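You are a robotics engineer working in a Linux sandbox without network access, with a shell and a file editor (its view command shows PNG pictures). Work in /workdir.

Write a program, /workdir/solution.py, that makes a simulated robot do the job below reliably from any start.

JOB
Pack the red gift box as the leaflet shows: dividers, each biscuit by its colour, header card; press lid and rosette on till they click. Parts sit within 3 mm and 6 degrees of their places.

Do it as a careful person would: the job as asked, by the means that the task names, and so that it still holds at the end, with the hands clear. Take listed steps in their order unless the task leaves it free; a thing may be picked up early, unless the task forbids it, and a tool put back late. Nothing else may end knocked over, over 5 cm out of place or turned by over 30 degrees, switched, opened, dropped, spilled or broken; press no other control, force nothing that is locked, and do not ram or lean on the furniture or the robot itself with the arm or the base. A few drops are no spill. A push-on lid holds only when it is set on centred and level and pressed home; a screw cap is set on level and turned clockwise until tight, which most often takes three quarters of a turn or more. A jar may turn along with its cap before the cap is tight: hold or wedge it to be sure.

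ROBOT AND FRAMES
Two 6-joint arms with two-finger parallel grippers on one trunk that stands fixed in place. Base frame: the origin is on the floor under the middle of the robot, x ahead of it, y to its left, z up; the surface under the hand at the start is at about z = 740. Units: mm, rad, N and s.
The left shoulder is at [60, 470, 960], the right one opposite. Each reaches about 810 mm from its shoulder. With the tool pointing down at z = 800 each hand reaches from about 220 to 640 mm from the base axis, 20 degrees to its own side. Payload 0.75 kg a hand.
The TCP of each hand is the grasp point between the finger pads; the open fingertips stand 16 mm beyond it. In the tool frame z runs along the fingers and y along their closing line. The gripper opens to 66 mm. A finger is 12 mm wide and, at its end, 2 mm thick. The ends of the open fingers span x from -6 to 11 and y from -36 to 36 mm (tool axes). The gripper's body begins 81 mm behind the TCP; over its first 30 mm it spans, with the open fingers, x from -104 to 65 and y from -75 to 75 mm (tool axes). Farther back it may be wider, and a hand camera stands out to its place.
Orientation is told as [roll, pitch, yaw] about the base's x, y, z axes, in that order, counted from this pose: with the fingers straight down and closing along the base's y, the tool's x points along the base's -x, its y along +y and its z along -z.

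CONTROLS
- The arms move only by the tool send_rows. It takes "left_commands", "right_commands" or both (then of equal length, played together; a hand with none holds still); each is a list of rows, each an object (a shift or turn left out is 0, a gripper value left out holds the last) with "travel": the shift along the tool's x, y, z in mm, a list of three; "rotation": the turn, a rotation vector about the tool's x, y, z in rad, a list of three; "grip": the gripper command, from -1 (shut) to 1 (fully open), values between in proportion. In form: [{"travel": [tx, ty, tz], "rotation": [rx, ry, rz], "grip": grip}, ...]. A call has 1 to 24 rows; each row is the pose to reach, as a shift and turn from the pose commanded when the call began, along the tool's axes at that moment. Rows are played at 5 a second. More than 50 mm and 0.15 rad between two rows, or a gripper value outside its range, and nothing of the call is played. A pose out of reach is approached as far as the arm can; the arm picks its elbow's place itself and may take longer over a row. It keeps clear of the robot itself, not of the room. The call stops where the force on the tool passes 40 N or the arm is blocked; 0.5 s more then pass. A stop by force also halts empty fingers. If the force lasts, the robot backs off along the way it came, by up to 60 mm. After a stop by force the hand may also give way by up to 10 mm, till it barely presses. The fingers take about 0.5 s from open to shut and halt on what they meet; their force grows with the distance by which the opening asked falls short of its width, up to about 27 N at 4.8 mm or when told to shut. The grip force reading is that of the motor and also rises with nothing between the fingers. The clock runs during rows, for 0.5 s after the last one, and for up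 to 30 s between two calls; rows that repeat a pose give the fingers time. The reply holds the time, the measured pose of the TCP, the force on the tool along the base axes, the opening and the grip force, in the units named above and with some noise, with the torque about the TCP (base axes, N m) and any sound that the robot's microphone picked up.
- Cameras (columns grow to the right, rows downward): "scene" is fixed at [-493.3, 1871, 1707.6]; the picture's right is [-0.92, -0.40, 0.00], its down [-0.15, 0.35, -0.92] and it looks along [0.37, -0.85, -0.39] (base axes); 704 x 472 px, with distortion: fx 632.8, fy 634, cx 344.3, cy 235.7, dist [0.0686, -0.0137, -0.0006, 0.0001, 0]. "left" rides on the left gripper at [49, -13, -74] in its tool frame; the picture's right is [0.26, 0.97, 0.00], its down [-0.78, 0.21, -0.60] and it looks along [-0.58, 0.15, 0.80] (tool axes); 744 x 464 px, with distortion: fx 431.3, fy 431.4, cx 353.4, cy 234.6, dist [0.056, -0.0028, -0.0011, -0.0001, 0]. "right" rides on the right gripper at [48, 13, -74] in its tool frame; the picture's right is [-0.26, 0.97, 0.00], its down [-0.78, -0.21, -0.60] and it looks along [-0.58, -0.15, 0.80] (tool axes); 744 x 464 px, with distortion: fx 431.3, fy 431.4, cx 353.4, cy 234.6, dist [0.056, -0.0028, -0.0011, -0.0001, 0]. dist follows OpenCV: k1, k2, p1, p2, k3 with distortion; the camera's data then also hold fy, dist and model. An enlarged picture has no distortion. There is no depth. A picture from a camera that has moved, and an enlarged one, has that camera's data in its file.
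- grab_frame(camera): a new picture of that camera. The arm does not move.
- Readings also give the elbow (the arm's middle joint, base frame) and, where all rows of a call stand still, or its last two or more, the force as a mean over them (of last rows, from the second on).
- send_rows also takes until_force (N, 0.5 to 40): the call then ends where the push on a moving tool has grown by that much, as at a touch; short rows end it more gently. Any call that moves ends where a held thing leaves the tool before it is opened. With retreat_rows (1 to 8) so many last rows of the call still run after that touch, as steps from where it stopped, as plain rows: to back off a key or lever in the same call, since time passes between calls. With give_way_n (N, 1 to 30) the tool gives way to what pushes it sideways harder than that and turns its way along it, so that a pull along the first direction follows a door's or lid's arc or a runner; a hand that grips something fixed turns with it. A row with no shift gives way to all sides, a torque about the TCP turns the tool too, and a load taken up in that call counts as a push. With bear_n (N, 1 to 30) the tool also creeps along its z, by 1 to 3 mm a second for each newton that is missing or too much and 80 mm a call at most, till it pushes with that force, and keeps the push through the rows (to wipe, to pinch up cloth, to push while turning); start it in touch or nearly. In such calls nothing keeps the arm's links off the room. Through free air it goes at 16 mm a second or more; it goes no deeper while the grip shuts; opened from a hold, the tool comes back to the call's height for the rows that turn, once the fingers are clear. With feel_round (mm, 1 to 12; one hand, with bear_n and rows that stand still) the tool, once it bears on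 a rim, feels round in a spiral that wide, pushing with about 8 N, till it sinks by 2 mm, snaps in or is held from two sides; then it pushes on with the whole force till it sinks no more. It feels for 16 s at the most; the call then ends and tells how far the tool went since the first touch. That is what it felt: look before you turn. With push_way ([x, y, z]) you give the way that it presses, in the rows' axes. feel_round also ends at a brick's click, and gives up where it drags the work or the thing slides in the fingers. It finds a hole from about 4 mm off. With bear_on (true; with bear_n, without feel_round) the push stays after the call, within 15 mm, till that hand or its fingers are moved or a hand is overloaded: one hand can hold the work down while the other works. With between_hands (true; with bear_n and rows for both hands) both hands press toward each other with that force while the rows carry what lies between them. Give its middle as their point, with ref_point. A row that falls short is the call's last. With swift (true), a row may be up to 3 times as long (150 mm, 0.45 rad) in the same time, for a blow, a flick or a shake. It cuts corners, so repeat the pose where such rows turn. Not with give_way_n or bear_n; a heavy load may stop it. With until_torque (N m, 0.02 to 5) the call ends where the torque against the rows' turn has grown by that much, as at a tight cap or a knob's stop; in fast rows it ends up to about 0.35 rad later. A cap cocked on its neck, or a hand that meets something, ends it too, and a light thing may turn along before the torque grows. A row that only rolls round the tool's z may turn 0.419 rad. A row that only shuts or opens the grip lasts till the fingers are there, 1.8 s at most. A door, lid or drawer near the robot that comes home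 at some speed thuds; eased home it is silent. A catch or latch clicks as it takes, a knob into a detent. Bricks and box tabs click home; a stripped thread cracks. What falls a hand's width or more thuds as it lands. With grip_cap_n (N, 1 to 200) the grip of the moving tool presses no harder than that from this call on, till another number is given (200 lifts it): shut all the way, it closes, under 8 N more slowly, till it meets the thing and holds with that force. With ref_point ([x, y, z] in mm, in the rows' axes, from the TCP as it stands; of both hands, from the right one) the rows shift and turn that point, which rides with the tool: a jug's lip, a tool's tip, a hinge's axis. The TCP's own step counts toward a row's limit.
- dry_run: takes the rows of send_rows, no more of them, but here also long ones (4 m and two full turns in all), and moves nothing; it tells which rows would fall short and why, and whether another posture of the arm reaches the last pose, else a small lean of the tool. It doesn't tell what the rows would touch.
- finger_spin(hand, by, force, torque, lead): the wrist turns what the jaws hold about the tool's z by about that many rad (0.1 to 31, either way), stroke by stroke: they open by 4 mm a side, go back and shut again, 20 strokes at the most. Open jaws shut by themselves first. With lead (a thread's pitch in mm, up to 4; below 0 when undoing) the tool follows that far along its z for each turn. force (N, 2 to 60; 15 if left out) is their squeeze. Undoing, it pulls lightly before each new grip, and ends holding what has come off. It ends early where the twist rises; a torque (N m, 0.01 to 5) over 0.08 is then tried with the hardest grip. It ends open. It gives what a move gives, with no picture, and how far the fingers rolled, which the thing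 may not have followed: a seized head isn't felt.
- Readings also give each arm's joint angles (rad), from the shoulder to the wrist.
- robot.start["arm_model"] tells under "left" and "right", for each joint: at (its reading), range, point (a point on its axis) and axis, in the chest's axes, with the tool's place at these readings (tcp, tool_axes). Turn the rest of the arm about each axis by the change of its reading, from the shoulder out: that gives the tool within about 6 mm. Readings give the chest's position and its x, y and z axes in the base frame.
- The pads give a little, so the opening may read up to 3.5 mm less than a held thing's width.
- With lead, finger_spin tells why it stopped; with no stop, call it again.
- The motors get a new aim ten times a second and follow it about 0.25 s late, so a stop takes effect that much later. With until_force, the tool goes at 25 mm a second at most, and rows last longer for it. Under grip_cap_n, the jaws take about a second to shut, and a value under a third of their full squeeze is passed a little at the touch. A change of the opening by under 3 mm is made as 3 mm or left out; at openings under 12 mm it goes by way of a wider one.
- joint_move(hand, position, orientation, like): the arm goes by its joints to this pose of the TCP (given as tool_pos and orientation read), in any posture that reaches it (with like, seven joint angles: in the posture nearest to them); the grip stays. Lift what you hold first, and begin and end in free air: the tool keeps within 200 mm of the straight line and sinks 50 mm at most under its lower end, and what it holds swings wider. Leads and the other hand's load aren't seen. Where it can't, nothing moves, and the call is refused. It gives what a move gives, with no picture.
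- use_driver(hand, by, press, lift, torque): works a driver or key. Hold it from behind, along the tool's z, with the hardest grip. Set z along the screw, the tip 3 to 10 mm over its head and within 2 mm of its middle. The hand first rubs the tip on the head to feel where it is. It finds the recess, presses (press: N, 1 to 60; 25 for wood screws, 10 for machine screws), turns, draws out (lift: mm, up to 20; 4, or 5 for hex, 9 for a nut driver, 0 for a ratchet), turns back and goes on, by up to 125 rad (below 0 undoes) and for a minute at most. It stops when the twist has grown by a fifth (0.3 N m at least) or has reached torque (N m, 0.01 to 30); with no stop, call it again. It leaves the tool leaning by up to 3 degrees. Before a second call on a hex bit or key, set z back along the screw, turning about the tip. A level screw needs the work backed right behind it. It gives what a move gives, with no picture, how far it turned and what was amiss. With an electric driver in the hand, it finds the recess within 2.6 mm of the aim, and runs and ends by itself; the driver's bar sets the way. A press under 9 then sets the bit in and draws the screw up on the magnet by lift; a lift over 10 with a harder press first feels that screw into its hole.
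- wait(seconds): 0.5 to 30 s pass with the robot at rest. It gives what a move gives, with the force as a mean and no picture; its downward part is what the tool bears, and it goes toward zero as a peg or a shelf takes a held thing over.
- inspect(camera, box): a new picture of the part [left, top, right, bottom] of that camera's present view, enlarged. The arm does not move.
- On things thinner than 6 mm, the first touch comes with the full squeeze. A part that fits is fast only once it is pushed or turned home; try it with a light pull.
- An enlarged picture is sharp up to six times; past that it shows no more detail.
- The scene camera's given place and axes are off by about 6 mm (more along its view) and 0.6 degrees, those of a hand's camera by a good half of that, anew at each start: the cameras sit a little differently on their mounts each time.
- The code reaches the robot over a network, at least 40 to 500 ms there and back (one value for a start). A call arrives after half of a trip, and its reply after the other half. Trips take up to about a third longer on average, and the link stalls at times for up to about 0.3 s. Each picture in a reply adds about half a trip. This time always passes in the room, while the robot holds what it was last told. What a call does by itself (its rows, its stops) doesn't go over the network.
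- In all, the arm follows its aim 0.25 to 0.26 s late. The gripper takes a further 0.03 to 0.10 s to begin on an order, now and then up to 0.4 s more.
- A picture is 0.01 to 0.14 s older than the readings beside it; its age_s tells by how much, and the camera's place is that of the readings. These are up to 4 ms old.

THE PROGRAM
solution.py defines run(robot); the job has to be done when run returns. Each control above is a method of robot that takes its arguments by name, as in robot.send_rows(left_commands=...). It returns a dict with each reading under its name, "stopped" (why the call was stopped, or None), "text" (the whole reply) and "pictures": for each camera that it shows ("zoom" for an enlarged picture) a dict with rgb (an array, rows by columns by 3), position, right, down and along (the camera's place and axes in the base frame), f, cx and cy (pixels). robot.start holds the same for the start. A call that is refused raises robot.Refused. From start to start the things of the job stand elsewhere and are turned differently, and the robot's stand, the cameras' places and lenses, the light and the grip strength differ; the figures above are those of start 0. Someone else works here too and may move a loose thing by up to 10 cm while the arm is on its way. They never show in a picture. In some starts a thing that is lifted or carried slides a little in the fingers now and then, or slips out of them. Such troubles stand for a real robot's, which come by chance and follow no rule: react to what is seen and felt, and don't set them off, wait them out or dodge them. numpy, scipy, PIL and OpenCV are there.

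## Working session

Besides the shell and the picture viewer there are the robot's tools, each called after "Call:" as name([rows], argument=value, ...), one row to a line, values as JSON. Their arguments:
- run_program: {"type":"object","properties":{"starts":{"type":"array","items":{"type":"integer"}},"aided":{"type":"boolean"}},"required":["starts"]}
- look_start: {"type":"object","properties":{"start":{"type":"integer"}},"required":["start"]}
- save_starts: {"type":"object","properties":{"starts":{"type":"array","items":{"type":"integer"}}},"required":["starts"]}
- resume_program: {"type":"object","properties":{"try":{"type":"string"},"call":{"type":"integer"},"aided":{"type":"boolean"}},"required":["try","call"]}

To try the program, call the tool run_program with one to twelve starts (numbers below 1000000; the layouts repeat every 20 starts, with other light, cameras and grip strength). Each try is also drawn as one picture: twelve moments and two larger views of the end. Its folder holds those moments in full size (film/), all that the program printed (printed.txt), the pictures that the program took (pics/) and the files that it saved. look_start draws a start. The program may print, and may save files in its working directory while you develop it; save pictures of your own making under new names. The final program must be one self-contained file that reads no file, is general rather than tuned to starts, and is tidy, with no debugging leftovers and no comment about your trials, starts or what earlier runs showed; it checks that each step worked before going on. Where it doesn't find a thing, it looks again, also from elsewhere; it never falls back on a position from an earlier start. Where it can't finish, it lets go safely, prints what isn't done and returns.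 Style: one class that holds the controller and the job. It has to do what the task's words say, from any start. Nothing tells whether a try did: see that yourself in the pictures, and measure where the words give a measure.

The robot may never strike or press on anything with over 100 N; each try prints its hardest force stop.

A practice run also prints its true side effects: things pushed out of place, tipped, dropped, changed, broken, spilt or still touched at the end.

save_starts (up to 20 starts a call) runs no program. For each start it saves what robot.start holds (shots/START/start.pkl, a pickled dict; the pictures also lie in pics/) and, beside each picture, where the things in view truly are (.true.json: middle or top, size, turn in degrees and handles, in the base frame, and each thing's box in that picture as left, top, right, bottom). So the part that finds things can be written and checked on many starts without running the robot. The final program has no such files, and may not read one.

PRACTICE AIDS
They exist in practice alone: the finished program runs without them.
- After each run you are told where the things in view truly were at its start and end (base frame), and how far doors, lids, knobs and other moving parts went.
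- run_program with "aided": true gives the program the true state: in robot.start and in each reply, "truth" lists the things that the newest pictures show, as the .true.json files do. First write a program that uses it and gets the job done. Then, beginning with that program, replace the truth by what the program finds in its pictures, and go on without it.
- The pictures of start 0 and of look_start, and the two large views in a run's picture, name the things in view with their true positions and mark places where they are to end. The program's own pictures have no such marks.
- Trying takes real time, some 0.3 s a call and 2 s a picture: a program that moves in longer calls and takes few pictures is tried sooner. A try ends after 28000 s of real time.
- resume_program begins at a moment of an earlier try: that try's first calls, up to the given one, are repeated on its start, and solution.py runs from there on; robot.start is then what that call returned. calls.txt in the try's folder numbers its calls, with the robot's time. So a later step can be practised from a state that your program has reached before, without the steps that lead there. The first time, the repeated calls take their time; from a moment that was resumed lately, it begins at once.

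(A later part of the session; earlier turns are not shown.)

```bash
cd /workdir; sed -n 204,262p runs/049_start44/dev.txt | cut -c1-260; echo ......; sed -n 355,380p runs/049_start44/dev.txt | cut -c1-400; ls runs/049_start44; cat runs/049_start44/printed.txt
```

```text
   LEFT green True [-1.1 -0.2 -0.0 | -0.0 0.0 0.0] TRUE [-0.3 0.9 0.0] 1.0
== mark step7 call 348 t 662 view 115 cpu 49
PICK biscuit white left cost 3.1 at [276.74 328.77]  to [-169.65  101.75    8.  ] offset 0.0 tilt 0.00 call 353 view 117
   sight True v117 58/53 rest 0/0 s2 101% in box [-162.1 386.8 11.9 | -0.0 0.0 -30.2] 
   slide True [-0.6 1.2 -1.2 | -0.1 0.2 -0.0] [-3.  1. -3.] gap 52.1 call 357
   settle 1 True [-0.1 0.6 -0.9 | -0.1 -0.2 0.2]
   slide True [-1.2 1.1 -1.9 | 0.3 0.3 -0.2] [-2.  0. -3.] gap 52.1 call 359
   settle 2 True [-0.4 -0.4 -0.3 | -0.0 0.1 -0.3]
   slide True [0.5 -1.2 0.9 | -0.2 -0.2 -0.2] [ 3. -1. -0.] gap 35.3 call 363
   slide True [0.5 -0.5 0.0 | -0.3 -0.2 -0.3] [-2.  3. -2.] gap 35.3 call 365
   settle 0 True [0.5 -0.5 0.0 | -0.3 -0.2 -0.3]
   slide True [-0.3 0.9 -1.9 | 0.4 0.3 -0.4] [-3.  4. -3.] gap 35.3 call 366
   slide True [0.5 -0.1 -1.1 | 0.2 0.0 -0.1] [ 2. -2. -2.] gap 52.4 call 368
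PICK biscuit white right cost 2.2 at [271.62  43.92]  to [-48. -72.  12.] offset 0.0 tilt 0.00 call 368 view 118
   sight True v118 54/55 rest 45/50 s10 96% in box [-171.4 101.2 7.8 | -0.0 0.0 44.9] 
   slide True [-0.7 -0.5 0.4 | -0.2 0.2 0.0] [-2. -3.  1.] gap 51.8 call 373
   settle 0 True [-0.7 -0.5 0.4 | -0.2 0.2 0.0]
   slide True [0.1 0.4 0.6 | 0.2 -0.0 0.1] [ 4. 11.  0.] gap 51.8 call 374
   settle 0 True [0.1 0.4 0.6 | 0.2 -0.0 0.1]
   slide True [-0.8 -1.6 -5.5 | -0.4 0.2 -0.0] [ 6. 16. -1.] gap 35.3 call 376
   sight True v119 95/97 rest 287/306 s10 99% in box [-45.7 -72.4 56.2 | 0.0 -0.0 44.8] in hand [0.5 -0.1 3.6 | -0.0 0.0 -0.0]
   slide True [1.1 -0.8 -0.7 | -0.0 -0.0 0.1] [ 4.  6. -0.] gap 35.3 call 382
   settle 1 True [0.5 0.1 -0.9 | 0.0 -0.1 0.1]
   sight True v121 82/94 rest 256/282 s3 80% in box [-47.8 -72.2 45.1 | -0.0 -0.1 45.1] in hand [0.5 -0.1 3.6 | -0.0 0.0 -0.0]
   call 386 send_rows stopped: stopped in row 5 (right hand): the held thing left the tool; the commanded pose is now the measured one | right joints allow a turn about the tool's z of: [2.967, -2.967] stopped in row 5 (right hand): the held thing left the too
   slide False [-1.2 -1.5 -1.8 | -0.1 0.2 -0.1] [-5. -6. -0.] gap 13.9 call 386
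   settle 1 True [-0.3 -0.0 -2.1 | 0.3 -0.2 -0.1]
Trouble: the biscuit is not between the fingers
box [441.54 -57.22] leaflet [138.1   96.85] 0
long (466 -57 0) long (418 -57 0) short(441 -9 -90) short(442 -57 -90) short(442 -105 -90) brown(394 14 -45) pink(394 -34 -45) green(393 -82 -45) card(276 -57 0) lid(516 -319 0) roset(448 -495 0) pink(413 344 0) brown(437 144 0) brown(428 213 0) green(296 192 
PICK biscuit white left cost 3.2 at [285.74 258.27]  to [-133.75  101.53    8.  ] offset 0.0 tilt 0.00 call 405 view 128
   sight True v128 69/71 rest 9/23 s0 95% in box [-153.9 318.2 12.0 | 0.0 0.0 -45.1] 
   slide True [-0.9 1.4 -1.7 | 0.5 0.2 0.2] [ 3. -1. -4.] gap 52.1 call 409
   settle 1 True [-0.5 0.1 -1.1 | 0.3 -0.1 -0.0]
   slide True [-1.3 0.9 -0.3 | 0.4 0.0 -0.0] [-1.  1. -2.] gap 52.1 call 411
   settle 2 True [-0.5 0.3 -0.4 | -0.0 -0.1 0.2]
   slide True [0.6 0.5 -0.0 | 0.1 0.0 -0.0] [-1.  0. -3.] gap 35.6 call 415
   slide True [1.4 -0.1 0.9 | 0.0 -0.1 0.2] [-2.  5. -0.] gap 35.6 call 417
   settle 1 True [0.7 0.6 1.7 | 0.3 0.1 -0.1]
   slide True [0.1 1.0 -0.8 | 0.1 0.0 -0.0] [-2.  2. -2.] gap 35.6 call 419
   slide True [0.6 0.9 -3.0 | 0.2 0.1 -0.2] [ 1. -3. -3.] gap 51.8 call 421
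PICK biscuit white right cost 2.2 at [307.43  43.68]  to [-48. -72.  12.] offset 0.0 tilt 0.15 call 421 view 129
   sight True v129 48/48 rest 7/6 s3 103% in box [-134.2 100.4 7.8 | -0.0 0.0 104.9] 
   slide True [-0.5 -0.6 2.2 | 0.0 0.1 0.3] [-2. -3.  1.] gap 51.8 call 426
   settle 0 True [-0.5 -0.6 2.2 | 0.0 0.1 0.3]
   slide True [1.2 0.8 0.7 | 0.3 -0.2 0.1] [ 3.  8. -2.] gap 51.8 call 427
   settle 3 True [0.4 -0.3 0.7 | -0.1 0.1 0.1]
   slide True [0.2 -0.6 -3.5 | -0.3 0.1 -0.2] [ 8. 12. -2.] gap 35.6 call 432
   sight True v130 82/89 rest 321/394 s5 85% in box [-46.5 -72.5 55.4 | 0.1 0.3 45.0] in hand [-1.5 -0.0 1.8 | -0.0 0.0 0.0]
   slide True [-0.4 -1.1 0.4 | -0.2 -0.0 0.1] [-4. -5. -1.] gap 35.6 call 437
   settle 1 True [-0.1 -0.2 1.2 | -0.1 -0.0 0.1]
   sight True v132 77/67 rest 318/381 s3 117% in box [-47.6 -71.8 46.6 | -0.1 0.1 45.1] in hand [-2.1 0.0 2.6 | -0.0 0.0 0.0]
   slide True [-0.2 -0.8 -2.8 | -0.1 0.1 -0.2] [-4. -4. -4.] gap 35.6 call 441
   settle 2 True [-0.2 0.4 0.3 | 0.2 -0.0 -0.3]
   slide True [-1.1 -1.6 -1.9 | -0.0 0.1 -0.1] [-2. -2. -3.] gap 41.9 call 445
   sight True v134 71/71 rest 438/490 s8 89% in box [-42.2 -67.2 12.0 | 0.0 0.0 45.0] 
   LEFT white True [5.8 4.8 -0.0 | 0.0 0.0 0.0] TRUE [-0.3 -0.3 0.0] 0.5
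== mark step8 call 448 t 920 view 136 cpu 107
PICK biscuit pink left cost 1.8 at [413.24 343.77]  to [ 0. 72. 12.] offset 0.0 tilt 0.15 call 448 view 136
......
   sight True v172 44/36 rest 162/209 s2 122% in box [48.2 71.5 12.0 | 0.0 -0.0 -45.0] 
   LEFT green True [0.2 -0.5 0.0 | 0.0 -0.0 -0.0] TRUE [0.9 0.5 0.0] 1.0
== mark step13 call 611 t 1261 view 174 cpu 144
box [441.54 -57.13] leaflet [138.12  96.73] 0
long (466 -57 0) long (418 -57 0) short(441 -9 -90) short(442 -57 -90) short(442 -105 -90) brown(394 14 -45) pink(394 -34 -45) green(393 -81 -45) pink(442 15 -45) brown(442 -127 45) green(442 -34 -45) green(490 14 -45) white(399 -124 45) white(441 -81 45) lid(515 -319 0) roset(449 -495 0) card(276 -55 0) brown(437 144 0) pink(307 133 0)
box [441.58 -57.12] leaflet [138.05  96.75] 0
long (466 -57 0) long (418 -57 0) short(441 -9 -90) short(442 -57 -90) short(442 -105 -90) brown(394 14 -45) pink(394 -34 -45) green(393 -81 -45) pink(442 15 -45) brown(442 -127 45) green(442 -34 -45) green(490 14 -45) white(400 -124 45) white(441 -81 45) lid(515 -319 0) roset(450 -495 0) card(274 -56 0) brown(436 145 0) pink(306 128 0)
box [441.5  -57.07] leaflet [138.17  96.65] 0
long (465 -57 0) long (417 -57 0) short(441 -9 -90) short(441 -57 -90) short(442 -105 -90) brown(394 14 -45) pink(394 -34 -45) green(392 -81 -45) pink(442 15 -45) brown(442 -127 45) green(442 -34 -45) green(490 15 -45) white(399 -124 45) white(441 -81 45) lid(516 -317 0) roset(450 -494 0) card(276 -54 0) brown(438 143 0) pink(307 133 0)
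box [441.43 -57.11] leaflet [138.23  96.71] 0
long (465 -57 0) long (417 -57 0) short(441 -9 -90) short(441 -57 -90) short(442 -105 -90) brown(394 14 -45) pink(394 -34 -45) green(392 -81 -45) pink(442 15 -45) brown(442 -127 45) green(442 -34 -45) green(489 14 -45) white(399 -124 45) white(441 -81 45) lid(515 -320 0) roset(451 -495 0) card(276 -55 2) brown(437 143 0) pink(307 128 0)
box [441.43 -57.09] leaflet [138.24  96.68] 0
long (465 -57 0) long (417 -57 0) short(441 -9 -90) short(441 -57 -90) short(442 -105 -90) brown(394 14 -45) pink(394 -34 -45) green(392 -81 -45) pink(442 15 -45) brown(442 -127 45) green(442 -34 -45) green(489 14 -45) white(399 -124 45) white(441 -81 45) lid(514 -319 -1) roset(449 -495 0) card(274 -55 0) brown(436 145 0) pink(305 131 0)
box [441.49 -57.13] leaflet [138.19  96.7 ] 0
long (465 -57 0) long (417 -57 0) short(441 -9 -90) short(441 -57 -90) short(442 -105 -90) brown(394 14 -45) pink(394 -34 -45) green(392 -81 -45) pink(442 15 -45) brown(442 -127 45) green(442 -34 -45) green(490 14 -45) white(399 -124 45) white(441 -82 45) lid(516 -319 1) roset(449 -495 0) card(276 -55 0) brown(437 143 0) pink(307 133 0)
box [441.48 -57.15] leaflet [138.19  96.72] 0
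long (465 -57 0) long (417 -57 0) short(441 -9 -90) short(441 -57 -90) short(442 -105 -90) brown(394 14 -45) pink(394 -34 -45) green(392 -81 -45) pink(442 15 -45) brown(442 -127 45) green(442 -34 -45) green(490 14 -45) white(399 -124 45) white(441 -82 45) lid(515 -319 0) roset(450 -495 0) card(276 -56 0) brown(437 145 0) pink(307 127 0)
box [441.46 -57.13] leaflet [138.22  96.7 ] 0
long (465 -57 0) long (417 -57 0) short(441 -9 -90) short(441 -57 -90) short(442 -105 -90) brown(394 14 -45) pink(394 -34 -45) green(392 -81 -45) pink(442 15 -45) brown(442 -127 45) green(442 -34 -45) green(489 14 -45) white(399 -124 45) white(441 -82 45) lid(516 -318 1) roset(450 -495 0) card(276 -55 0) brown(437 143 0) pink(307 133 0)
box [441.46 -57.18] leaflet [138.2   96.78] 0
long (465 -57 0) long (417 -57 0) short(441 -9 -90) short(441 -57 -90) short(442 -105 -90) brown(394 14 -45) pink(394 -34 -45) green(392 -81 -45) pink(442 15 -45) brown(442 -127 45) green(442 -34 -45) green(489 14 -45) white(399 -124 45) white(441 -82 45) lid(515 -320 0) roset(451 -495 0) card(276 -55 0) brown(437 143 0) pink(305 128 0)
box [441.48 -57.19] leaflet [138.19  96.78] 0
long (465 -57 0) long (417 -57 0) short(441 -9 -90) short(441 -57 -90) short(442 -105 -90) brown(394 14 -45) pink(394 -34 -45) green(392 -81 -45) pink(442 14 -45) brown(442 -127 45) green(442 -34 -45) green(490 14 -45) white(399 -124 45) white(441 -82 45) lid(514 -319 0) roset(449 -495 0) card(301 -55 0) card(274 -56 2) brown(437 145 0) pink(307 131 0)
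Trouble: no biscuit could be brought to its place
Not done: white biscuit, brown biscuit, pink biscuit, card, lid, rosette
calls 912 views 314 cpu 224
calls.txt
dev.txt
film
film.png
fit_000.jpg
fit_001.jpg
fit_002.jpg
fit_003.jpg
fit_004.jpg
fit_005.jpg
fit_006.jpg
fit_007.jpg
fit_008.jpg
fit_009.jpg
fit_010.jpg
fit_011.jpg
fit_012.jpg
fit_013.jpg
fit_014.jpg
fit_015.jpg
fit_016.jpg
fit_017.jpg
fit_018.jpg
fit_019.jpg
fit_020.jpg
fit_021.jpg
fit_022.jpg
fit_023.jpg
fit_024.jpg
fit_025.jpg
fit_026.jpg
fit_027.jpg
fit_028.jpg
fit_029.jpg
fit_030.jpg
fit_031.jpg
fit_032.jpg
fit_033.jpg
fit_034.jpg
fit_035.jpg
fit_036.jpg
fit_037.jpg
fit_038.jpg
fit_039.jpg
fit_040.jpg
fit_041.jpg
fit_042.jpg
fit_043.jpg
fit_044.jpg
fit_045.jpg
fit_046.jpg
fit_047.jpg
fit_048.jpg
fit_049.jpg
fit_050.jpg
fit_051.jpg
fit_052.jpg
fit_053.jpg
fit_054.jpg
fit_055.jpg
fit_056.jpg
fit_057.jpg
fit_058.jpg
fit_059.jpg
fit_060.jpg
fit_061.jpg
fit_062.jpg
fit_063.jpg
fit_064.jpg
fit_065.jpg
fit_066.jpg
fit_067.jpg
fit_068.jpg
fit_069.jpg
fit_070.jpg
fit_071.jpg
fit_072.jpg
fit_073.jpg
fit_074.jpg
fit_075.jpg
fit_076.jpg
fit_077.jpg
fit_078.jpg
fit_079.jpg
fit_080.jpg
fit_081.jpg
fit_082.jpg
fit_083.jpg
fit_084.jpg
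fit_085.jpg
fit_086.jpg
fit_087.jpg
fit_088.jpg
fit_089.jpg
fit_090.jpg
fit_091.jpg
fit_092.jpg
fit_093.jpg
fit_094.jpg
fit_095.jpg
fit_096.jpg
fit_097.jpg
fit_098.jpg
fit_099.jpg
fit_100.jpg
fit_101.jpg
fit_102.jpg
fit_103.jpg
fit_104.jpg
fit_105.jpg
fit_106.jpg
fit_107.jpg
fit_108.jpg
fit_109.jpg
fit_110.jpg
fit_111.jpg
fit_112.jpg
fit_113.jpg
fit_114.jpg
fit_115.jpg
fit_116.jpg
fit_117.jpg
fit_118.jpg
fit_119.jpg
fit_120.jpg
fit_121.jpg
fit_122.jpg
fit_123.jpg
fit_124.jpg
fit_125.jpg
fit_126.jpg
fit_127.jpg
fit_128.jpg
fit_129.jpg
fit_130.jpg
fit_131.jpg
fit_132.jpg
fit_133.jpg
fit_134.jpg
fit_135.jpg
fit_136.jpg
fit_137.jpg
fit_138.jpg
fit_139.jpg
fit_140.jpg
fit_141.jpg
fit_142.jpg
fit_143.jpg
fit_144.jpg
fit_145.jpg
fit_146.jpg
fit_147.jpg
fit_148.jpg
fit_149.jpg
fit_150.jpg
fit_151.jpg
fit_152.jpg
fit_153.jpg
fit_154.jpg
fit_155.jpg
fit_156.jpg
fit_157.jpg
fit_158.jpg
fit_159.jpg
fit_160.jpg
fit_161.jpg
fit_162.jpg
fit_163.jpg
fit_164.jpg
fit_165.jpg
fit_166.jpg
fit_167.jpg
fit_168.jpg
fit_169.jpg
fit_170.jpg
fit_171.jpg
fit_172.jpg
fit_173.jpg
fit_174.jpg
fit_175.jpg
fit_176.jpg
fit_177.jpg
fit_178.jpg
fit_179.jpg
fit_180.jpg
fit_181.jpg
fit_182.jpg
fit_183.jpg
fit_184.jpg
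fit_185.jpg
fit_186.jpg
fit_187.jpg
fit_188.jpg
fit_189.jpg
fit_190.jpg
fit_191.jpg
fit_192.jpg
fit_193.jpg
fit_194.jpg
fit_195.jpg
fit_196.jpg
fit_197.jpg
fit_198.jpg
fit_199.jpg
fit_200.jpg
fit_201.jpg
fit_202.jpg
fit_203.jpg
fit_204.jpg
fit_205.jpg
fit_206.jpg
fit_207.jpg
fit_208.jpg
fit_209.jpg
fit_210.jpg
fit_211.jpg
fit_212.jpg
fit_213.jpg
fit_214.jpg
fit_215.jpg
fit_216.jpg
fit_217.jpg
fit_218.jpg
fit_219.jpg
fit_220.jpg
fit_221.jpg
fit_222.jpg
fit_223.jpg
fit_224.jpg
fit_225.jpg
fit_226.jpg
fit_227.jpg
fit_228.jpg
fit_229.jpg
fit_230.jpg
fit_231.jpg
fit_232.jpg
fit_233.jpg
fit_234.jpg
fit_235.jpg
fit_236.jpg
fit_237.jpg
fit_238.jpg
fit_239.jpg
fit_240.jpg
fit_241.jpg
fit_242.jpg
fit_243.jpg
fit_244.jpg
fit_245.jpg
fit_246.jpg
fit_247.jpg
fit_248.jpg
fit_249.jpg
fit_250.jpg
fit_251.jpg
fit_252.jpg
fit_253.jpg
fit_254.jpg
fit_255.jpg
fit_256.jpg
fit_257.jpg
fit_258.jpg
fit_259.jpg
fit_260.jpg
fit_261.jpg
fit_262.jpg
fit_263.jpg
fit_264.jpg
fit_265.jpg
fit_266.jpg
fit_267.jpg
fit_268.jpg
fit_269.jpg
fit_270.jpg
fit_271.jpg
fit_272.jpg
fit_273.jpg
fit_274.jpg
fit_275.jpg
fit_276.jpg
fit_277.jpg
fit_278.jpg
fit_279.jpg
fit_280.jpg
fit_281.jpg
fit_282.jpg
fit_283.jpg
fit_284.jpg
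fit_285.jpg
fit_286.jpg
fit_287.jpg
fit_288.jpg
fit_289.jpg
fit_290.jpg
fit_291.jpg
fit_292.jpg
fit_293.jpg
fit_294.jpg
fit_295.jpg
fit_296.jpg
fit_297.jpg
fit_298.jpg
fit_299.jpg
fit_300.jpg
fit_301.jpg
fit_302.jpg
fit_303.jpg
fit_304.jpg
fit_305.jpg
fit_306.jpg
fit_307.jpg
fit_308.jpg
fit_309.jpg
fit_310.jpg
fit_311.jpg
fit_312.jpg
fit_313.jpg
log.pkl
pics
printed.txt
solution.py
view_000.png
view_001.png
view_002.png
view_003.png
view_004.png
view_005.png
view_006.png
view_007.png
view_008.png
view_009.png
view_010.png
view_011.png
view_012.png
view_013.png
view_014.png
view_015.png
view_016.png
view_017.png
view_018.png
view_019.png
view_020.png
view_021.png
view_022.png
view_023.png
view_024.png
view_025.png
view_026.png
view_027.png
view_028.png
view_029.png
view_030.png
view_031.png
view_032.png
view_033.png
view_034.png
view_035.png
view_036.png
view_037.png
view_038.png
view_039.png
view_040.png
view_041.png
view_042.png
view_043.png
view_044.png
view_045.png
view_046.png
view_047.png
view_048.png
view_049.png
view_050.png
view_051.png
view_052.png
view_053.png
view_054.png
view_055.png
view_056.png
view_057.png
view_058.png
view_059.png
view_060.png
view_061.png
view_062.png
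view_063.png
view_064.png
view_065.png
view_066.png
view_067.png
view_068.png
view_069.png
view_070.png
view_071.png
view_072.png
view_073.png
view_074.png
view_075.png
view_076.png
view_077.png
view_078.png
view_079.png
view_080.png
view_081.png
view_082.png
view_083.png
view_084.png
view_085.png
view_086.png
view_087.png
view_088.png
view_089.png
view_090.png
view_091.png
view_092.png
view_093.png
view_094.png
view_095.png
view_096.png
view_097.png
view_098.png
view_099.png
view_100.png
view_101.png
view_102.png
view_103.png
view_104.png
view_105.png
view_106.png
view_107.png
view_108.png
view_109.png
view_110.png
view_111.png
view_112.png
view_113.png
view_114.png
view_115.png
view_116.png
view_117.png
view_118.png
view_119.png
view_120.png
view_121.png
view_122.png
view_123.png
view_124.png
view_125.png
view_126.png
view_127.png
view_128.png
view_129.png
view_130.png
view_131.png
view_132.png
view_133.png
view_134.png
view_135.png
view_136.png
view_137.png
view_138.png
view_139.png
view_140.png
view_141.png
view_142.png
view_143.png
view_144.png
view_145.png
view_146.png
view_147.png
view_148.png
view_149.png
view_150.png
view_151.png
view_152.png
view_153.png
view_154.png
view_155.png
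view_156.png
view_157.png
view_158.png
view_159.png
view_160.png
view_161.png
view_162.png
view_163.png
view_164.png
view_165.png
view_166.png
view_167.png
view_168.png
view_169.png
view_170.png
view_171.png
view_172.png
view_173.png
view_174.png
view_175.png
view_176.png
view_177.png
view_178.png
view_179.png
view_180.png
view_181.png
view_182.png
view_183.png
view_184.png
view_185.png
view_186.png
view_187.png
view_188.png
view_189.png
view_190.png
view_191.png
view_192.png
view_193.png
view_194.png
view_195.png
view_196.png
view_197.png
view_198.png
view_199.png
view_200.png
view_201.png
view_202.png
view_203.png
view_204.png
view_205.png
view_206.png
view_207.png
view_208.png
view_209.png
view_210.png
view_211.png
view_212.png
view_213.png
view_214.png
view_215.png
view_216.png
view_217.png
view_218.png
view_219.png
view_220.png
view_221.png
view_222.png
view_223.png
view_224.png
view_225.png
view_226.png
view_227.png
view_228.png
view_229.png
view_230.png
view_231.png
view_232.png
view_233.png
view_234.png
view_235.png
view_236.png
view_237.png
view_238.png
view_239.png
view_240.png
view_241.png
view_242.png
view_243.png
view_244.png
view_245.png
view_246.png
view_247.png
view_248.png
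view_249.png
view_250.png
view_251.png
view_252.png
view_253.png
view_254.png
view_255.png
view_256.png
view_257.png
view_258.png
view_259.png
view_260.png
view_261.png
view_262.png
view_263.png
view_264.png
view_265.png
view_266.png
view_267.png
view_268.png
view_269.png
view_270.png
view_271.png
view_272.png
view_273.png
view_274.png
view_275.png
view_276.png
view_277.png
view_278.png
view_279.png
view_280.png
view_281.png
view_282.png
view_283.png
view_284.png
view_285.png
view_286.png
view_287.png
view_288.png
view_289.png
view_290.png
view_291.png
view_292.png
view_293.png
view_294.png
view_295.png
view_296.png
view_297.png
view_298.png
view_299.png
view_300.png
view_301.png
view_302.png
view_303.png
view_304.png
view_305.png
view_306.png
view_307.png
view_308.png
view_309.png
view_310.png
view_311.png
view_312.png
view_313.png
```

```bash
cd /workdir; cat src/job4.py
```

```text
    # ------------------------------------------------------------ the job

    def stopovers(self, kind):
        """Poses at which a part can go from one hand to the other: in the air for a divider, else on a bare spot."""
        if kind in FLAT:
            return [self.box() @ meeting for meeting in MEETINGS if kind in DIVIDERS]
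        depth, swing = self.box()[0, 3] - 135, (0.6, 0.2, 0.9)[self.surveys % 3]
        views = [self.overlook(arm, (depth, arm.side * 60), arm.side * swing, 0.33) for arm in self.arms]
        spots = bare_spots([view for view in views if view], ((depth + 35, 0), (130, 220)), kind.half[0] + 9)
        blocks = self.obstacles()[1:]
        return [pose((*spot[:2], TABLE + kind.half[2])) for spot in spots
                if clearance(spot[None], blocks) > kind.half[0] + 15 and clearance(spot[None] + 70 * Z, blocks) > 40]

    def easiest(self, things, target, extra=0.0):
        plan = cheapest(self.plan(thing, self.where(thing), target, self.arms) for thing in things)
        if plan:
            plan.cost += extra
        return plan

    def relay(self, things, stopover, place):
        """A plan by which one hand brings a part to the stopover, so that the other can take it to the place; or None."""
        first = self.easiest(things, stopover)
        if first is None:
            return None
        source = self.box() @ first.place
        giver = self.joints_for(first.arm, source @ first.grasp @ inverse(TIPS)) if in_air(stopover) else None
        second = self.plan(first.thing, source, self.box() @ place, [self.other(first.arm)], giver)
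        if second is None:
            return None
        if in_air(stopover):
            first.meeting, first.place, first.cost = first.place, place, first.cost - first.thing.kind.offer[0][1]
        first.cost = max(first.cost, second.cost) + RELAY
        return first

    def choose(self, step):
        """The easiest plan that takes a loose part to the step's place, or on its way there; or None."""
        things = self.candidates(step)
        things = [thing for thing in things if thing.packed and np.linalg.norm((thing.pose - step.place)[:3, 3]) < 24] or things
        plan = cheapest(self.easiest(things, self.box() @ leaned(step.place, lean), lean_cost(lean))
                        for lean in (CARD_LEANS if step.kind is CARD else [0.0]))
        if things and (plan is None or plan.cost > EASY + (step.kind is not SHORT) * RELAY):
            relays = filter(None, (self.relay(things, stopover, step.place) for stopover in self.stopovers(step.kind)))
            plan = cheapest([plan, *itertools.islice(relays, 9)])
        return plan

    def deliver(self, plan):
        """Sets the held part at the plan's place."""
        if plan.meeting is not None:
            self.hand_over(plan)
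        kind = plan.thing.kind
        setting = self.insert if kind in DIVIDERS else self.tuck if kind is CARD else self.lower if kind is BISCUIT else self.press_on
        (setting if self.in_box(self.box() @ plan.place) else self.set_down)(plan.arm, plan.place)

    def attempt(self, action, *arguments):
        """Tells whether the action went well."""
        try:
            action(*arguments)
            return True
        except (RuntimeError, self.robot.Refused) as trouble:
            print(f"Trouble: {trouble}")
            return False

    def carry_out(self, plan):
        """Tells whether the part got to the plan's place. One that cannot be set there is put back, unless it is flat."""
        thing = plan.thing
        if self.attempt(self.pick, plan) and self.attempt(self.deliver, plan):
            return True
        for tries in range(1, 5):
            self.failures.append(plan)
            self.withdraw(plan.arm, 20.0)
            if not (thing.arm and self.attempt(self.check_grip, thing.arm)):
                return False
            if tries > 2 and thing.kind not in FLAT:
                self.set_down(thing.arm, inverse(self.box()) @ plan.source)
                return False
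            if self.attempt(self.deliver, plan):
                return True
        if thing.arm:
            raise RuntimeError(f"the {thing.kind.name} could not be set down")
        return False

    def accomplish(self, step):
        for _ in range(10):
            self.search()
            plan = self.choose(step)
            if plan is None:
                self.survey()
            elif self.carry_out(plan) and np.linalg.norm((plan.place - step.place)[:3, 3]) < 15:
                step.thing = plan.thing
                return
        raise RuntimeError(f"no {step.kind.name} could be brought to its place")

    def pack(self):
        self.prepare()
        while self.surveys < 3 and not self.all_found():
            self.survey()
        biscuits = [step for step in self.steps if step.kind is BISCUIT]
        for step in self.steps:
            self.accomplish(step)
            if step is biscuits[-1]:
                for side in (1, -1):
                    self.attempt(self.centre_biscuits, [each for each in biscuits if side * each.place[1, 3] > 0])

    def let_go(self, arm):
        """Lowers what the hand holds till it touches, and opens the fingers."""
        rows = [{"travel": (-depth * self.tool(arm)[2, :3]).tolist()} for depth in np.linspace(5, 120, 24)]
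        self.send(arm, rows, until_force=4)
        arm.stopped = True
        self.release(arm, arm.held.kind.opening)
        self.withdraw(arm)

    def work(self):
        """Does the job as far as it can be done, and takes the hands clear."""
        self.attempt(self.pack)
        for arm in self.arms:
            if arm.held:
                self.attempt(self.let_go, arm)
            self.attempt(self.park, arm)
        undone = [" ".join(filter(None, (step.colour, step.kind.name))) for step in self.steps if step.thing is None]
        print("Not done: " + ", ".join(undone) if undone else "The box is packed.")
```

```bash
cd /workdir; cat src/job3.py
```

```text
    # ------------------------------------------------------------ planning

    def effort(self, arm, tips, opening, blocks, others=None):
        """What speaks against working with the fingertips at this pose; infinite without reach or room.

        The other arm counts only where its joint angles are given.
        """
        tool, body = tips @ inverse(TIPS), hand_points(opening)
        low, high = (self.joints_for(arm, shifted(tool, rise * Z), SPARE / 2) for rise in (0, HOVER))
        if low is None or high is None:
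            return np.inf
        room = clearance(carry(tool, body), blocks)
        if others is not None:
            room = min(room, *(self.apart(arm, joints, hand_points(FULL_OPENING), others) - 12 for joints in (low, high)))
        if room < 1.5:
            return np.inf
        stretch = 0.3 / (low[2] - arm.bend) ** 2 + 0.05 / (arm.limits[1, 1] - low[1])
        tight = any(self.joints_for(arm, shifted(tool, rise * Z), SPARE) is None for rise in (0, HOVER))
        return (low[5] / 2.5) ** 2 + low[3] ** 2 + stretch + 3 * tight + 3 / room

    def plan(self, thing, source, target, arms, giver=None):
        """The easiest way for one of the arms to take a thing from one pose to another, or None.

        The giver's joint angles are those of the other arm, where that holds the thing at the source.
        """
        kind, blocks, plans = thing.kind, self.obstacles(thing), []
        packing = self.in_box(target)
        ends = ((target, kind.set if packing else kind.taken, kind.parting, 29.0 * (packing and kind is BISCUIT), None),
                (source, kind.taken, kind.opening, 0.0, giver))
        for arm, (grasp, cost) in itertools.product(arms, kind.offer if in_air(target) else kind.grasps):
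            frames = []
            cost += sum(2 + 3 * (arm is failed.arm and grasp is failed.grasp) for failed in self.failures
                        if np.linalg.norm((failed.source - source)[:3, 3]) < 20)
            for frame, yaws, opening, rise, others in ends:
                options = [frame @ pose(axes=about(Z, yaw)) for yaw in yaws]
                efforts = [self.effort(arm, shifted(option, rise * Z) @ grasp, opening, blocks, others) for option in options]
                cost += min(efforts)
                if cost == np.inf:
                    break
                frames.append(options[np.argmin(efforts)])
            else:
                plans.append(Record(cost=cost, arm=arm, thing=thing, grasp=grasp, source=frames[1], meeting=None,
                                    place=inverse(self.box()) @ frames[0]))
        return cheapest(plans)

    def in_box(self, frame):
        over = np.all(np.abs(carry(inverse(self.box()), frame[:3, 3])[:2]) < np.add(BOX.half, (20, 0)))
        return over and not in_air(frame)

    # ------------------------------------------------------------ watching a part

    def corners(self, thing, frame=None):
        return carry(self.where(thing) if frame is None else frame, CORNERS * thing.kind.half)

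    def observe(self, arm, kind, frame):
        """Turns the other hand's camera on a part that will have this pose; on a face, if the part is flat."""
        other, place = self.other(arm), carry(frame, (0 if kind is LID else 25) * Z)
        facing = place - other.base[:3, 3]
        if kind in FLAT:
            facing = frame[:3, 0] * np.sign(frame[:3, 0] @ facing)
        azimuth = np.arctan2(facing[1], facing[0]) + (0.0, 0.3, -0.3)[len(self.failures) % 3]
        tool = self.vantage(other, place, 280 if kind is LID else 220, azimuth, 0.9, 0.33)
        if tool is None:
            raise RuntimeError(f"the {other.name} hand finds no place to watch from")
        if np.max(np.abs(difference(tool, self.tool(other)) * (1, 1, 1, 200, 200, 200))) > (60 if kind is BISCUIT else 35):
            self.go(other, tool)

    def watch(self, thing, reaches, guesses=()):
        """Measures a thing at the box with both hands' cameras."""
        box = carry(self.box(), CORNERS * (*BOX.half, 0) + BOX.height * Z)
        points = np.vstack([box, self.corners(thing)])
        return self.sight(thing, [self.snap(arm, points) for arm in self.arms], reaches, guesses)

    def miss(self, thing, place):
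        """Shift and turn of a thing from a place in the box's frame, in that place's axes."""
        return six_of(inverse(self.box() @ place) @ self.where(thing))

    def height(self, thing, place):
        """How far the highest corner of a thing stands over its place. Of the clear lid, only the knob is trusted."""
        if thing.kind is LID:
            return self.miss(thing, place)[2]
        return np.max(self.corners(thing)[:, 2] - self.corners(thing, self.box() @ place)[:, 2])

    # ------------------------------------------------------------ taking and setting

    def descend(self, arm, goal, pace):
        """Slides the empty hand down, and backs off where it lands on something."""
        if not self.slide(arm, goal, pace) or difference(self.tool(arm), goal)[2] > 9:
            self.withdraw(arm)
            raise RuntimeError(f"the {arm.name} hand has landed on something")

    def close_on(self, plan):
        """Aims the plan's hand at the part by sight, and shuts it there. Tells whether the part was seen."""
        arm, thing, kind = plan.arm, plan.thing, plan.thing.kind

        def goal(rise=0.0):
            return shifted(self.where(thing) @ plan.grasp @ inverse(TIPS), rise * Z)

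        self.open_wide(arm)
        self.go(arm, goal(HOVER))
        if kind is CARD:
            self.observe(arm, kind, self.where(thing))
        self.attend_held(thing, 0.3) if thing.arm else self.attend(thing, kind.loose)
        lookers, guesses = (self.arms, ALONG_STAND) if kind is CARD else ([arm], ())
        if not self.sight(thing, [self.snap(each) for each in lookers], (12, 7, 3, 1.5, 1), guesses):
            return False
        self.set_opening(arm, kind.opening)
        above = kind.half[2] - plan.grasp[2, 3] + 4
        self.descend(arm, goal(above), 15.0)
        self.settle(arm, goal(above), 1.0, 2.5, 0.015)
        while True:
            self.descend(arm, goal(), 8.0)
            self.settle(arm, goal(), 0.6, 1.2, 0.008)
            self.set_opening(arm, 0.0, grip_cap_n=kind.squeeze)
            if kind is not BISCUIT or arm.gap > BISCUIT_GAP or not self.take_lower(thing):
                return True
            self.set_opening(arm, kind.opening)

    def take_lower(self, thing):
        """Takes a biscuit to lie on the table, not on the tray. Tells whether that is news."""
        height, thing.pose[2, 3] = thing.pose[2, 3], TABLE + BISCUIT.half[2]
        return height > thing.pose[2, 3] + 2

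    def hold(self, plan):
        """Notes that the plan's hand has the part."""
        arm, thing = plan.arm, plan.thing
        held = inverse(self.tool(arm) @ TIPS) @ self.where(thing)
        thing.pose, thing.arm, thing.lodged, arm.held = pose(held[:3, 3] * (1, 0, 1), plan.grasp[:3, :3].T), arm, False, thing

    def pick(self, plan):
        arm, thing = plan.arm, plan.thing
        thing.pose, thing.lodged, thing.packed = plan.source.copy(), thing.packed, False
        if thing.kind is BISCUIT and any(np.linalg.norm((failed.source - plan.source)[:3, 3]) < 20 for failed in self.failures):
            self.take_lower(thing)
        if not self.close_on(plan):
            self.lose(thing)
            raise RuntimeError(f"the {thing.kind.name} is not where it was")
        self.hold(plan)
        self.check_grip(arm)
        self.withdraw(arm)
        self.check_grip(arm)

    def hand_over(self, plan):
        """Passes the held part to the other hand at the plan's meeting place, and makes the plan that hand's."""
        giver, taker, thing = plan.arm, self.other(plan.arm), plan.thing
        self.go(giver, self.goal(giver, plan.meeting))
        self.observe(giver, thing.kind, self.where(thing))
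        self.measure_held(giver)
        self.slide(giver, self.goal(giver, plan.meeting))
        second = self.plan(thing, self.where(thing), self.box() @ plan.place, [taker], giver.joints)
        if second is None:
            raise RuntimeError(f"the {taker.name} hand cannot get at the {thing.kind.name}")
        thing.pose = inverse(self.tool(giver) @ TIPS) @ second.source
        if not (self.close_on(second) and self.grips(taker, thing.kind)):
            self.set_opening(taker, thing.kind.opening)
            self.withdraw(taker)
            raise RuntimeError(f"the {taker.name} hand has missed the {thing.kind.name}")
        self.hold(second)
        giver.held, plan.arm, plan.place, plan.meeting = None, taker, second.place, None
        self.set_opening(giver, 2 * thing.kind.opening)
        self.slide(giver, self.tool(giver) @ pose(-60 * Z))

    def grips(self, arm, kind):
        return max(kind.width - 7, 0.5) < arm.gap < kind.width + 4

    def check_grip(self, arm):
        thing = arm.held
        if not self.grips(arm, thing.kind):
            self.release(arm, thing.kind.opening)
            self.lose(thing)
            raise RuntimeError(f"the {thing.kind.name} is not between the fingers")

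    def release(self, arm, opening):
        thing = arm.held
        thing.pose, thing.arm, arm.held = self.where(thing), None, None
        self.set_opening(arm, opening)

    def goal(self, arm, place, rise=0.0):
        """The tool's pose at which the held part stands this high over a place in the box's frame."""
        return shifted(self.box() @ place @ inverse(TIPS @ arm.held.pose), rise * Z)

    def set_down(self, arm, place):
        """Sets the held part down outside the box."""
        thing = arm.held
        self.go(arm, self.goal(arm, place, HOVER))
        self.slide(arm, self.goal(arm, place, 25))
        self.settle(arm, self.goal(arm, place, 25), 1.0, 3.0, 0.01)
        self.check_grip(arm)
        self.slide(arm, self.goal(arm, place, 1.5), 8.0, free=False)
        self.release(arm, thing.kind.opening)
        self.withdraw(arm)
        thing.pose = self.box() @ place

    def measure_held(self, arm):
        """Finds how the part lies in the fingers, also where it has slid."""
        thing = arm.held
        thing.lodged = False
        self.check_grip(arm)
        self.attend_held(thing)
        if not self.watch(thing, (10, 6, 3, 1.5, 0.8), SLIPS if thing.kind in FLAT else ()):
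            raise RuntimeError(f"the {thing.kind.name} is not seen in the hand")

    def line_up(self, arm, place):
        """Brings the held part to just over the mouth that it has to enter."""
        rise = arm.held.kind.entry + 3
        self.measure_held(arm)
        self.slide(arm, self.goal(arm, place, rise), 6.0)
        self.settle(arm, self.goal(arm, place, rise), 1.0, 2.5, 0.008)
        self.attend_held(arm.held, 0.5)
        self.watch(arm.held, (4, 2, 1, 0.7))
        self.settle(arm, self.goal(arm, place, rise), 0.5, 2.5, 0.004)

    def sinks(self, arm, place, stage):
        """Lowers the held part by one stage, and once more with wider rocking if need be. Tells whether it went in."""
        thing, (rise, limit, *rocking) = arm.held, stage
        goal, thing.lodged = self.goal(arm, place, rise), rise <= 0
        if rise > 0 and thing.kind is not CARD:
            self.settle(arm, self.goal(arm, place, self.miss(thing, place)[2]), 0.7, 3.0, 0.008, 0.04, free=False)
        for push in (1, 2):
            shifts = [(self.box() @ place)[:3, :3] @ shift * push for shift in rocking]
            if not self.slide(arm, shifted(goal, -3 * (push - 1) * Z), 1.5 if shifts else 2.5, False, shifts):
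                return False
            self.loosen_box()
            self.attend(thing, (1, 0.3, 1.5, 0.006, 0.04, 0.006))
            seen = self.watch(thing, (8, 4, 2, 1), PIVOTS) or thing.lodged
            if not seen or np.any(np.abs(self.miss(thing, shifted(place, max(rise, 0) * Z))) > thing.kind.astray):
                return False
            if self.height(thing, place) < limit:
                return True
        return False

    def leave(self, arm, thing, place):
        """Takes the hand off a part that it has let go, and makes sure that the part sits in its place."""
        self.withdraw(arm)
        thing.pose, thing.packed = place, True
        self.loosen_box()
        self.open_wide(arm)
        self.attend(thing, thing.kind.seated)
        if not (self.watch(thing, (6, 3, 1.5, 0.8)) or self.examine([thing])):
            self.lose(thing)
            raise RuntimeError(f"the {thing.kind.name} is not seen in its place")

    def examine(self, things):
        """Measures packed things from above, with one hand after the other. Lists those that were seen."""
        views, middle = [], np.mean([self.where(thing)[:3, 3] for thing in things], 0)
        for arm in self.arms:
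            self.open_wide(arm)
            tool = self.vantage(arm, middle, 200 + 8 * len(things), self.bearing(arm, middle), 0.25, 0.42, alone=True)
            if tool is not None:
                self.go(arm, tool)
                views.append(self.snap(arm))
                self.sight_box(views[-1], (4, 2, 1))

        def seen(thing):
            if thing.kind is not BISCUIT:
                self.attend(thing, thing.kind.seated)
                return self.sight(thing, views, (6, 3, 1.5, 0.8))
            place = spot_hole(views, self.where(thing)[:3, 3])
            if place is not None:
                thing.pose = pose(carry(inverse(self.box()), place), thing.pose[:3, :3])
                self.attend(thing, np.multiply(BISCUIT.seated, 0.2))
                self.sight(thing, views, (1.5, 0.8))
            return place is not None
        return [thing for thing in things if views and seen(thing)]

    def touch(self, thing, point):
        """Brings the shut fingers of the handier arm to just over a point on a thing. Gives that arm, and its pose there."""
        blocks = self.obstacles(thing)
        choice = cheapest(Record(cost=2 * cost + self.effort(arm, pose(point) @ tips, 0.0, blocks), arm=arm, tips=tips)
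                          for arm in self.arms for tips, cost in TOUCHES)
        if choice.cost == np.inf:
            raise RuntimeError(f"no finger gets at the {thing.kind.name}")
        arm, tool = choice.arm, inverse(self.box()) @ pose(point) @ choice.tips @ inverse(TIPS)
        self.open_wide(arm)
        self.go(arm, shifted(self.box() @ tool, HOVER * Z))
        self.sight_box(self.snap(arm), (4, 2, 1))
        self.set_opening(arm, 0.0)
        self.slide(arm, shifted(self.box() @ tool, 4 * Z), 8.0)
        self.settle(arm, shifted(self.box() @ tool, 4 * Z), 1.0, 1.5, 0.05, 0.03)
        return arm, self.box() @ tool

    def stroke(self, thing, point, shift):
        """Lays the fingertips lightly on a point of a thing, and moves them sideways."""
        arm, tool = self.touch(thing, point)
        load = arm.load
        for depth in np.arange(0.0, 6.0, 1.2):
            self.slide(arm, shifted(tool, -depth * Z), 2.0, free=False)
            if arm.load > load + 1.8 and difference(self.tool(arm), tool)[2] > 1 - depth:
                break
        goal = shifted(self.tool(arm), shift - 2 * Z)
        for _ in range(3):
            if np.linalg.norm(difference(goal, self.tool(arm))[:2]) > 0.8:
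                self.slide(arm, goal, 1.0, free=False)
        self.withdraw(arm)
        self.loosen_box()

    def back_out(self, arm, place):
        self.withdraw(arm, HOVER - self.miss(arm.held, place)[2])
        self.loosen_box()

    def check_seat(self, arm, thing, place):
        """Takes the hand off a flat part, and makes sure that the part is down in its slot."""
        self.leave(arm, thing, place)
        if self.height(thing, place) > 3 and self.examine([thing]) and self.height(thing, place) > 3:
            raise RuntimeError(f"the {thing.kind.name} stands too high")
        thing.pose, self.focus = place, None

    def insert(self, arm, place):
        """Sets a divider into its slots."""
        thing, kind = arm.held, arm.held.kind
        self.go(arm, self.goal(arm, place, HOVER))
        self.observe(arm, kind, self.box() @ place)
        for _ in range(5):
            self.line_up(arm, place)
            if all(self.sinks(arm, place, stage) for stage in kind.stages):
                self.release(arm, kind.parting)
                return self.check_seat(arm, thing, place)
            self.back_out(arm, place)
        raise RuntimeError(f"the {kind.name} does not go in")

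    def way_in(self, arm, upright):
        """How far the held card has to lean for the arm to reach its pocket, and which corner goes in first."""
        blocks = self.obstacles(arm.held)

        def cost(lean, side):
            places = (cocked(leaned(upright, lean), side, angle, 0.0) for angle in (CARD_COCK, 0.0))
            return lean_cost(lean) + max(self.effort(arm, self.goal(arm, place) @ TIPS, 0.0, blocks) for place in places)

        way = cheapest(Record(cost=cost(lean, side), lean=lean, side=side)
                       for lean in (*CARD_LEANS, CARD_LEANS[-1] + 0.08) for side in (1, -1))
        return way.lean, way.side

    def hook_in(self, arm, place, side):
        """Dips one corner of the card into the pocket and slides it against the pocket's end."""
        entering, against = (cocked(place, side, CARD_COCK, inset) for inset in (3.5, -1.0))
        self.go(arm, self.goal(arm, entering, HOVER))
        self.observe(arm, CARD, self.box() @ place)
        self.line_up(arm, entering)
        self.slide(arm, self.goal(arm, entering, CARD_HOOKED), 2.5, free=False)
        self.settle(arm, self.goal(arm, entering, CARD_HOOKED), 1.5, 2.5, 0.02, 0.03, free=False)
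        corner = 0, side * CARD.half[1], -CARD.half[2]
        now = carry(self.where(arm.held), corner)
        self.nudge(arm, now, (carry(self.box() @ against, corner) - now) * (1, 1, 0))

    def tuck(self, arm, place):
        """Sets the card into its pocket, corner first. Where it has to lean, it is stood up once its foot is in."""
        thing, upright = arm.held, leaned(place, np.arcsin(place[0, 2]))
        for _ in range(5):
            lean, side = self.way_in(arm, upright)
            self.hook_in(arm, leaned(upright, lean), side)
            place = cocked(leaned(upright, lean), side, 0.0, -1.3)
            if all(self.sinks(arm, place, stage) for stage in (CARD.stages[:1] if lean else CARD.stages)):
                tips = inverse(self.box()) @ self.goal(arm, upright, CARD_HOOKED - 2) @ TIPS
                self.release(arm, CARD.parting)
                if lean:
                    self.stand_up(arm, tips, lean)
                return self.check_seat(arm, thing, upright)
            self.back_out(arm, place)
        raise RuntimeError("the card does not go in")

    def stand_up(self, arm, tips, lean):
        """Pushes the leaning card upright with the near finger, so that it slides home. The tips would hold it upright."""
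        for more in np.arange(0, 0.5, 0.05):
            axes = about(Y, -lean - more) @ tips[:3, :3]
            goal = self.box() @ pose(tips[:3, 3] + (CARD.parting / 2 - 1) * X, axes) @ inverse(TIPS)
            if self.joints_for(arm, goal, SPARE) is not None:
                self.slide(arm, goal, 3.0, free=False)
                self.settle(arm, goal, 1.0, 3.0, 0.03, 0.03, free=False)
                return

    def lower(self, arm, place):
        """Lets a biscuit down into its cell as far as the fingers have room, and lets it go."""
        thing, kind = arm.held, arm.held.kind
        self.go(arm, self.goal(arm, place, HOVER))
        self.observe(arm, kind, self.box() @ place)
        self.measure_held(arm)
        fingers, blocks = hand_points(kind.parting), self.obstacles(thing)
        drop = next(rise for rise in range(40)
                    if rise == 39 or clearance(carry(self.goal(arm, place, rise - 1), fingers), blocks) > 1.5)
        self.slide(arm, self.goal(arm, place, kind.entry))
        self.settle(arm, self.goal(arm, place, kind.entry), 1.0, 3, 0.02, 0.03)
        self.attend_held(thing, 0.5)
        self.watch(thing, (4, 2, 1, 0.7))
        for _ in range(4):
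            self.slide(arm, self.goal(arm, place, drop), 6.0)
            if self.settle(arm, self.goal(arm, place, drop), 0.5, 2.5, 0.03, 0.03, free=False):
                break
            self.slide(arm, self.goal(arm, place, kind.entry), 6.0)
        else:
            raise RuntimeError("the biscuit cannot be held over its place")
        self.check_grip(arm)
        self.release(arm, kind.parting)
        self.leave(arm, thing, place)

    def centre_biscuits(self, steps):
        """Measures these steps' biscuits, and strokes each one that lies off its place towards it."""
        def shift(step):
            return (self.box() @ step.place - self.where(step.thing))[:3, 3] * (1, 1, 0)

        for _ in range(8):
            seen = [id(thing) for thing in self.examine([step.thing for step in steps])]
            steps = [step for step in steps if id(step.thing) not in seen or np.linalg.norm(shift(step)) > BISCUIT_PLAY]
            if not steps:
                return
            for step in steps:
                if id(step.thing) in seen:
                    self.attempt(self.stroke, step.thing, carry(self.where(step.thing), BISCUIT.half[2] * Z), shift(step))
                    step.thing.pose = step.place
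        raise RuntimeError("a biscuit is not seen to lie in its place")

    def press(self, arm):
        """Pushes straight down, harder and harder, till something clicks."""
        clicks, arm.stopped = self.clicks, True
        for force in (14, 20, 26, 30):
            if not self.send(arm, [{}] * 12, bear_n=force, push_way=(-self.tool(arm)[2, :3]).tolist()) or self.clicks > clicks:
                return

    def press_on(self, arm, place):
        """Sets the lid or the rosette on and presses it home; the rosette, which slides in a grip, on its top."""
        thing, kind, clicks = arm.held, arm.held.kind, self.clicks
        self.go(arm, self.goal(arm, place, HOVER))
        self.observe(arm, kind, self.box() @ place)
        self.slide(arm, self.goal(arm, place, kind.entry + 10))
        for _ in range(5):
            self.line_up(arm, place)
            sunk = all(self.sinks(arm, place, stage) for stage in kind.stages)
            if sunk and kind is LID and self.clicks == clicks:
                self.press(arm)
            if self.clicks > clicks or sunk and kind is ROSETTE:
                break
            self.withdraw(arm, kind.entry + 10)
            self.loosen_box()
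        else:
            raise RuntimeError(f"the {kind.name} does not go on")
        self.release(arm, kind.parting)
        self.leave(arm, thing, place)
        for _ in range(3):
            if self.clicks == clicks:
                arm, _ = self.touch(thing, carry(self.box() @ place, (kind.half[2] + 2) * Z))
                self.press(arm)
                self.leave(arm, thing, place)
        if self.clicks == clicks:
            raise RuntimeError(f"the {kind.name} does not click home")
        thing.pose, self.focus = place, None
```

```bash
cd /workdir; grep -l "left the tool" runs/*/dev.txt | while read f; do grep -n "left the tool" $f | cut -c1-110 | while read l; do n=${l%%:*}; p=$(head -n $n $f | grep PICK | tail -1 | cut -c1-40); echo "$f $p :: $l"; done; done; ls runs | wc -l
```

```text
runs/023_start3/dev.txt  :: 58:   call 467 send_rows stopped: stopped in row 4 (left hand): the held thing left the tool; the commanded po
runs/023_start3/dev.txt  :: 64:   call 480 send_rows stopped: stopped in row 4 (left hand): the held thing left the tool; the commanded po
runs/023_start3/dev.txt  :: 70:   call 490 send_rows stopped: stopped in row 4 (left hand): the held thing left the tool; the commanded po
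runs/023_start3/dev.txt  :: 76:   call 500 send_rows stopped: stopped in row 4 (left hand): the held thing left the tool; the commanded po
runs/023_start3/dev.txt  :: 82:   call 509 send_rows stopped: stopped in row 4 (left hand): the held thing left the tool; the commanded po
runs/023_start3/dev.txt  :: 90:   call 523 send_rows stopped: stopped in row 3 (left hand): the held thing left the tool; the commanded po
runs/023_start3/dev.txt  :: 96:   call 537 send_rows stopped: stopped in row 4 (left hand): the held thing left the tool; the commanded po
runs/023_start3/dev.txt  :: 102:   call 546 send_rows stopped: stopped in row 4 (left hand): the held thing left the tool; the commanded p
runs/023_start3/dev.txt  :: 108:   call 557 send_rows stopped: stopped in row 3 (left hand): the held thing left the tool; the commanded p
runs/023_start3/dev.txt  :: 114:   call 566 send_rows stopped: stopped in row 4 (left hand): the held thing left the tool; the commanded p
runs/031_start26/dev.txt PICK biscuit brown right cost 2.3 at [34 :: 293:   call 518 send_rows stopped: stopped in row 4 (right hand): the held thing left the tool; the commanded
runs/037_start46/dev.txt PICK lid None right cost 1.9 at [ 635.74 :: 25:   call 77 send_rows stopped: stopped in row 5 (right hand): the held thing left the tool; the commanded po
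runs/037_start46/dev.txt PICK rosette None right cost 2.6 at [ 39 :: 157:   call 323 send_rows stopped: stopped in row 10 (right hand): the held thing left the tool; the commanded
runs/049_start44/dev.txt PICK biscuit white right cost 2.2 at [27 :: 228:   call 386 send_rows stopped: stopped in row 5 (right hand): the held thing left the tool; the commanded
runs/049_start56/dev.txt PICK biscuit pink left cost 3.2 at [373. :: 385:   call 650 send_rows stopped: stopped in row 11 (left hand): the held thing left the tool; the commanded
106
```

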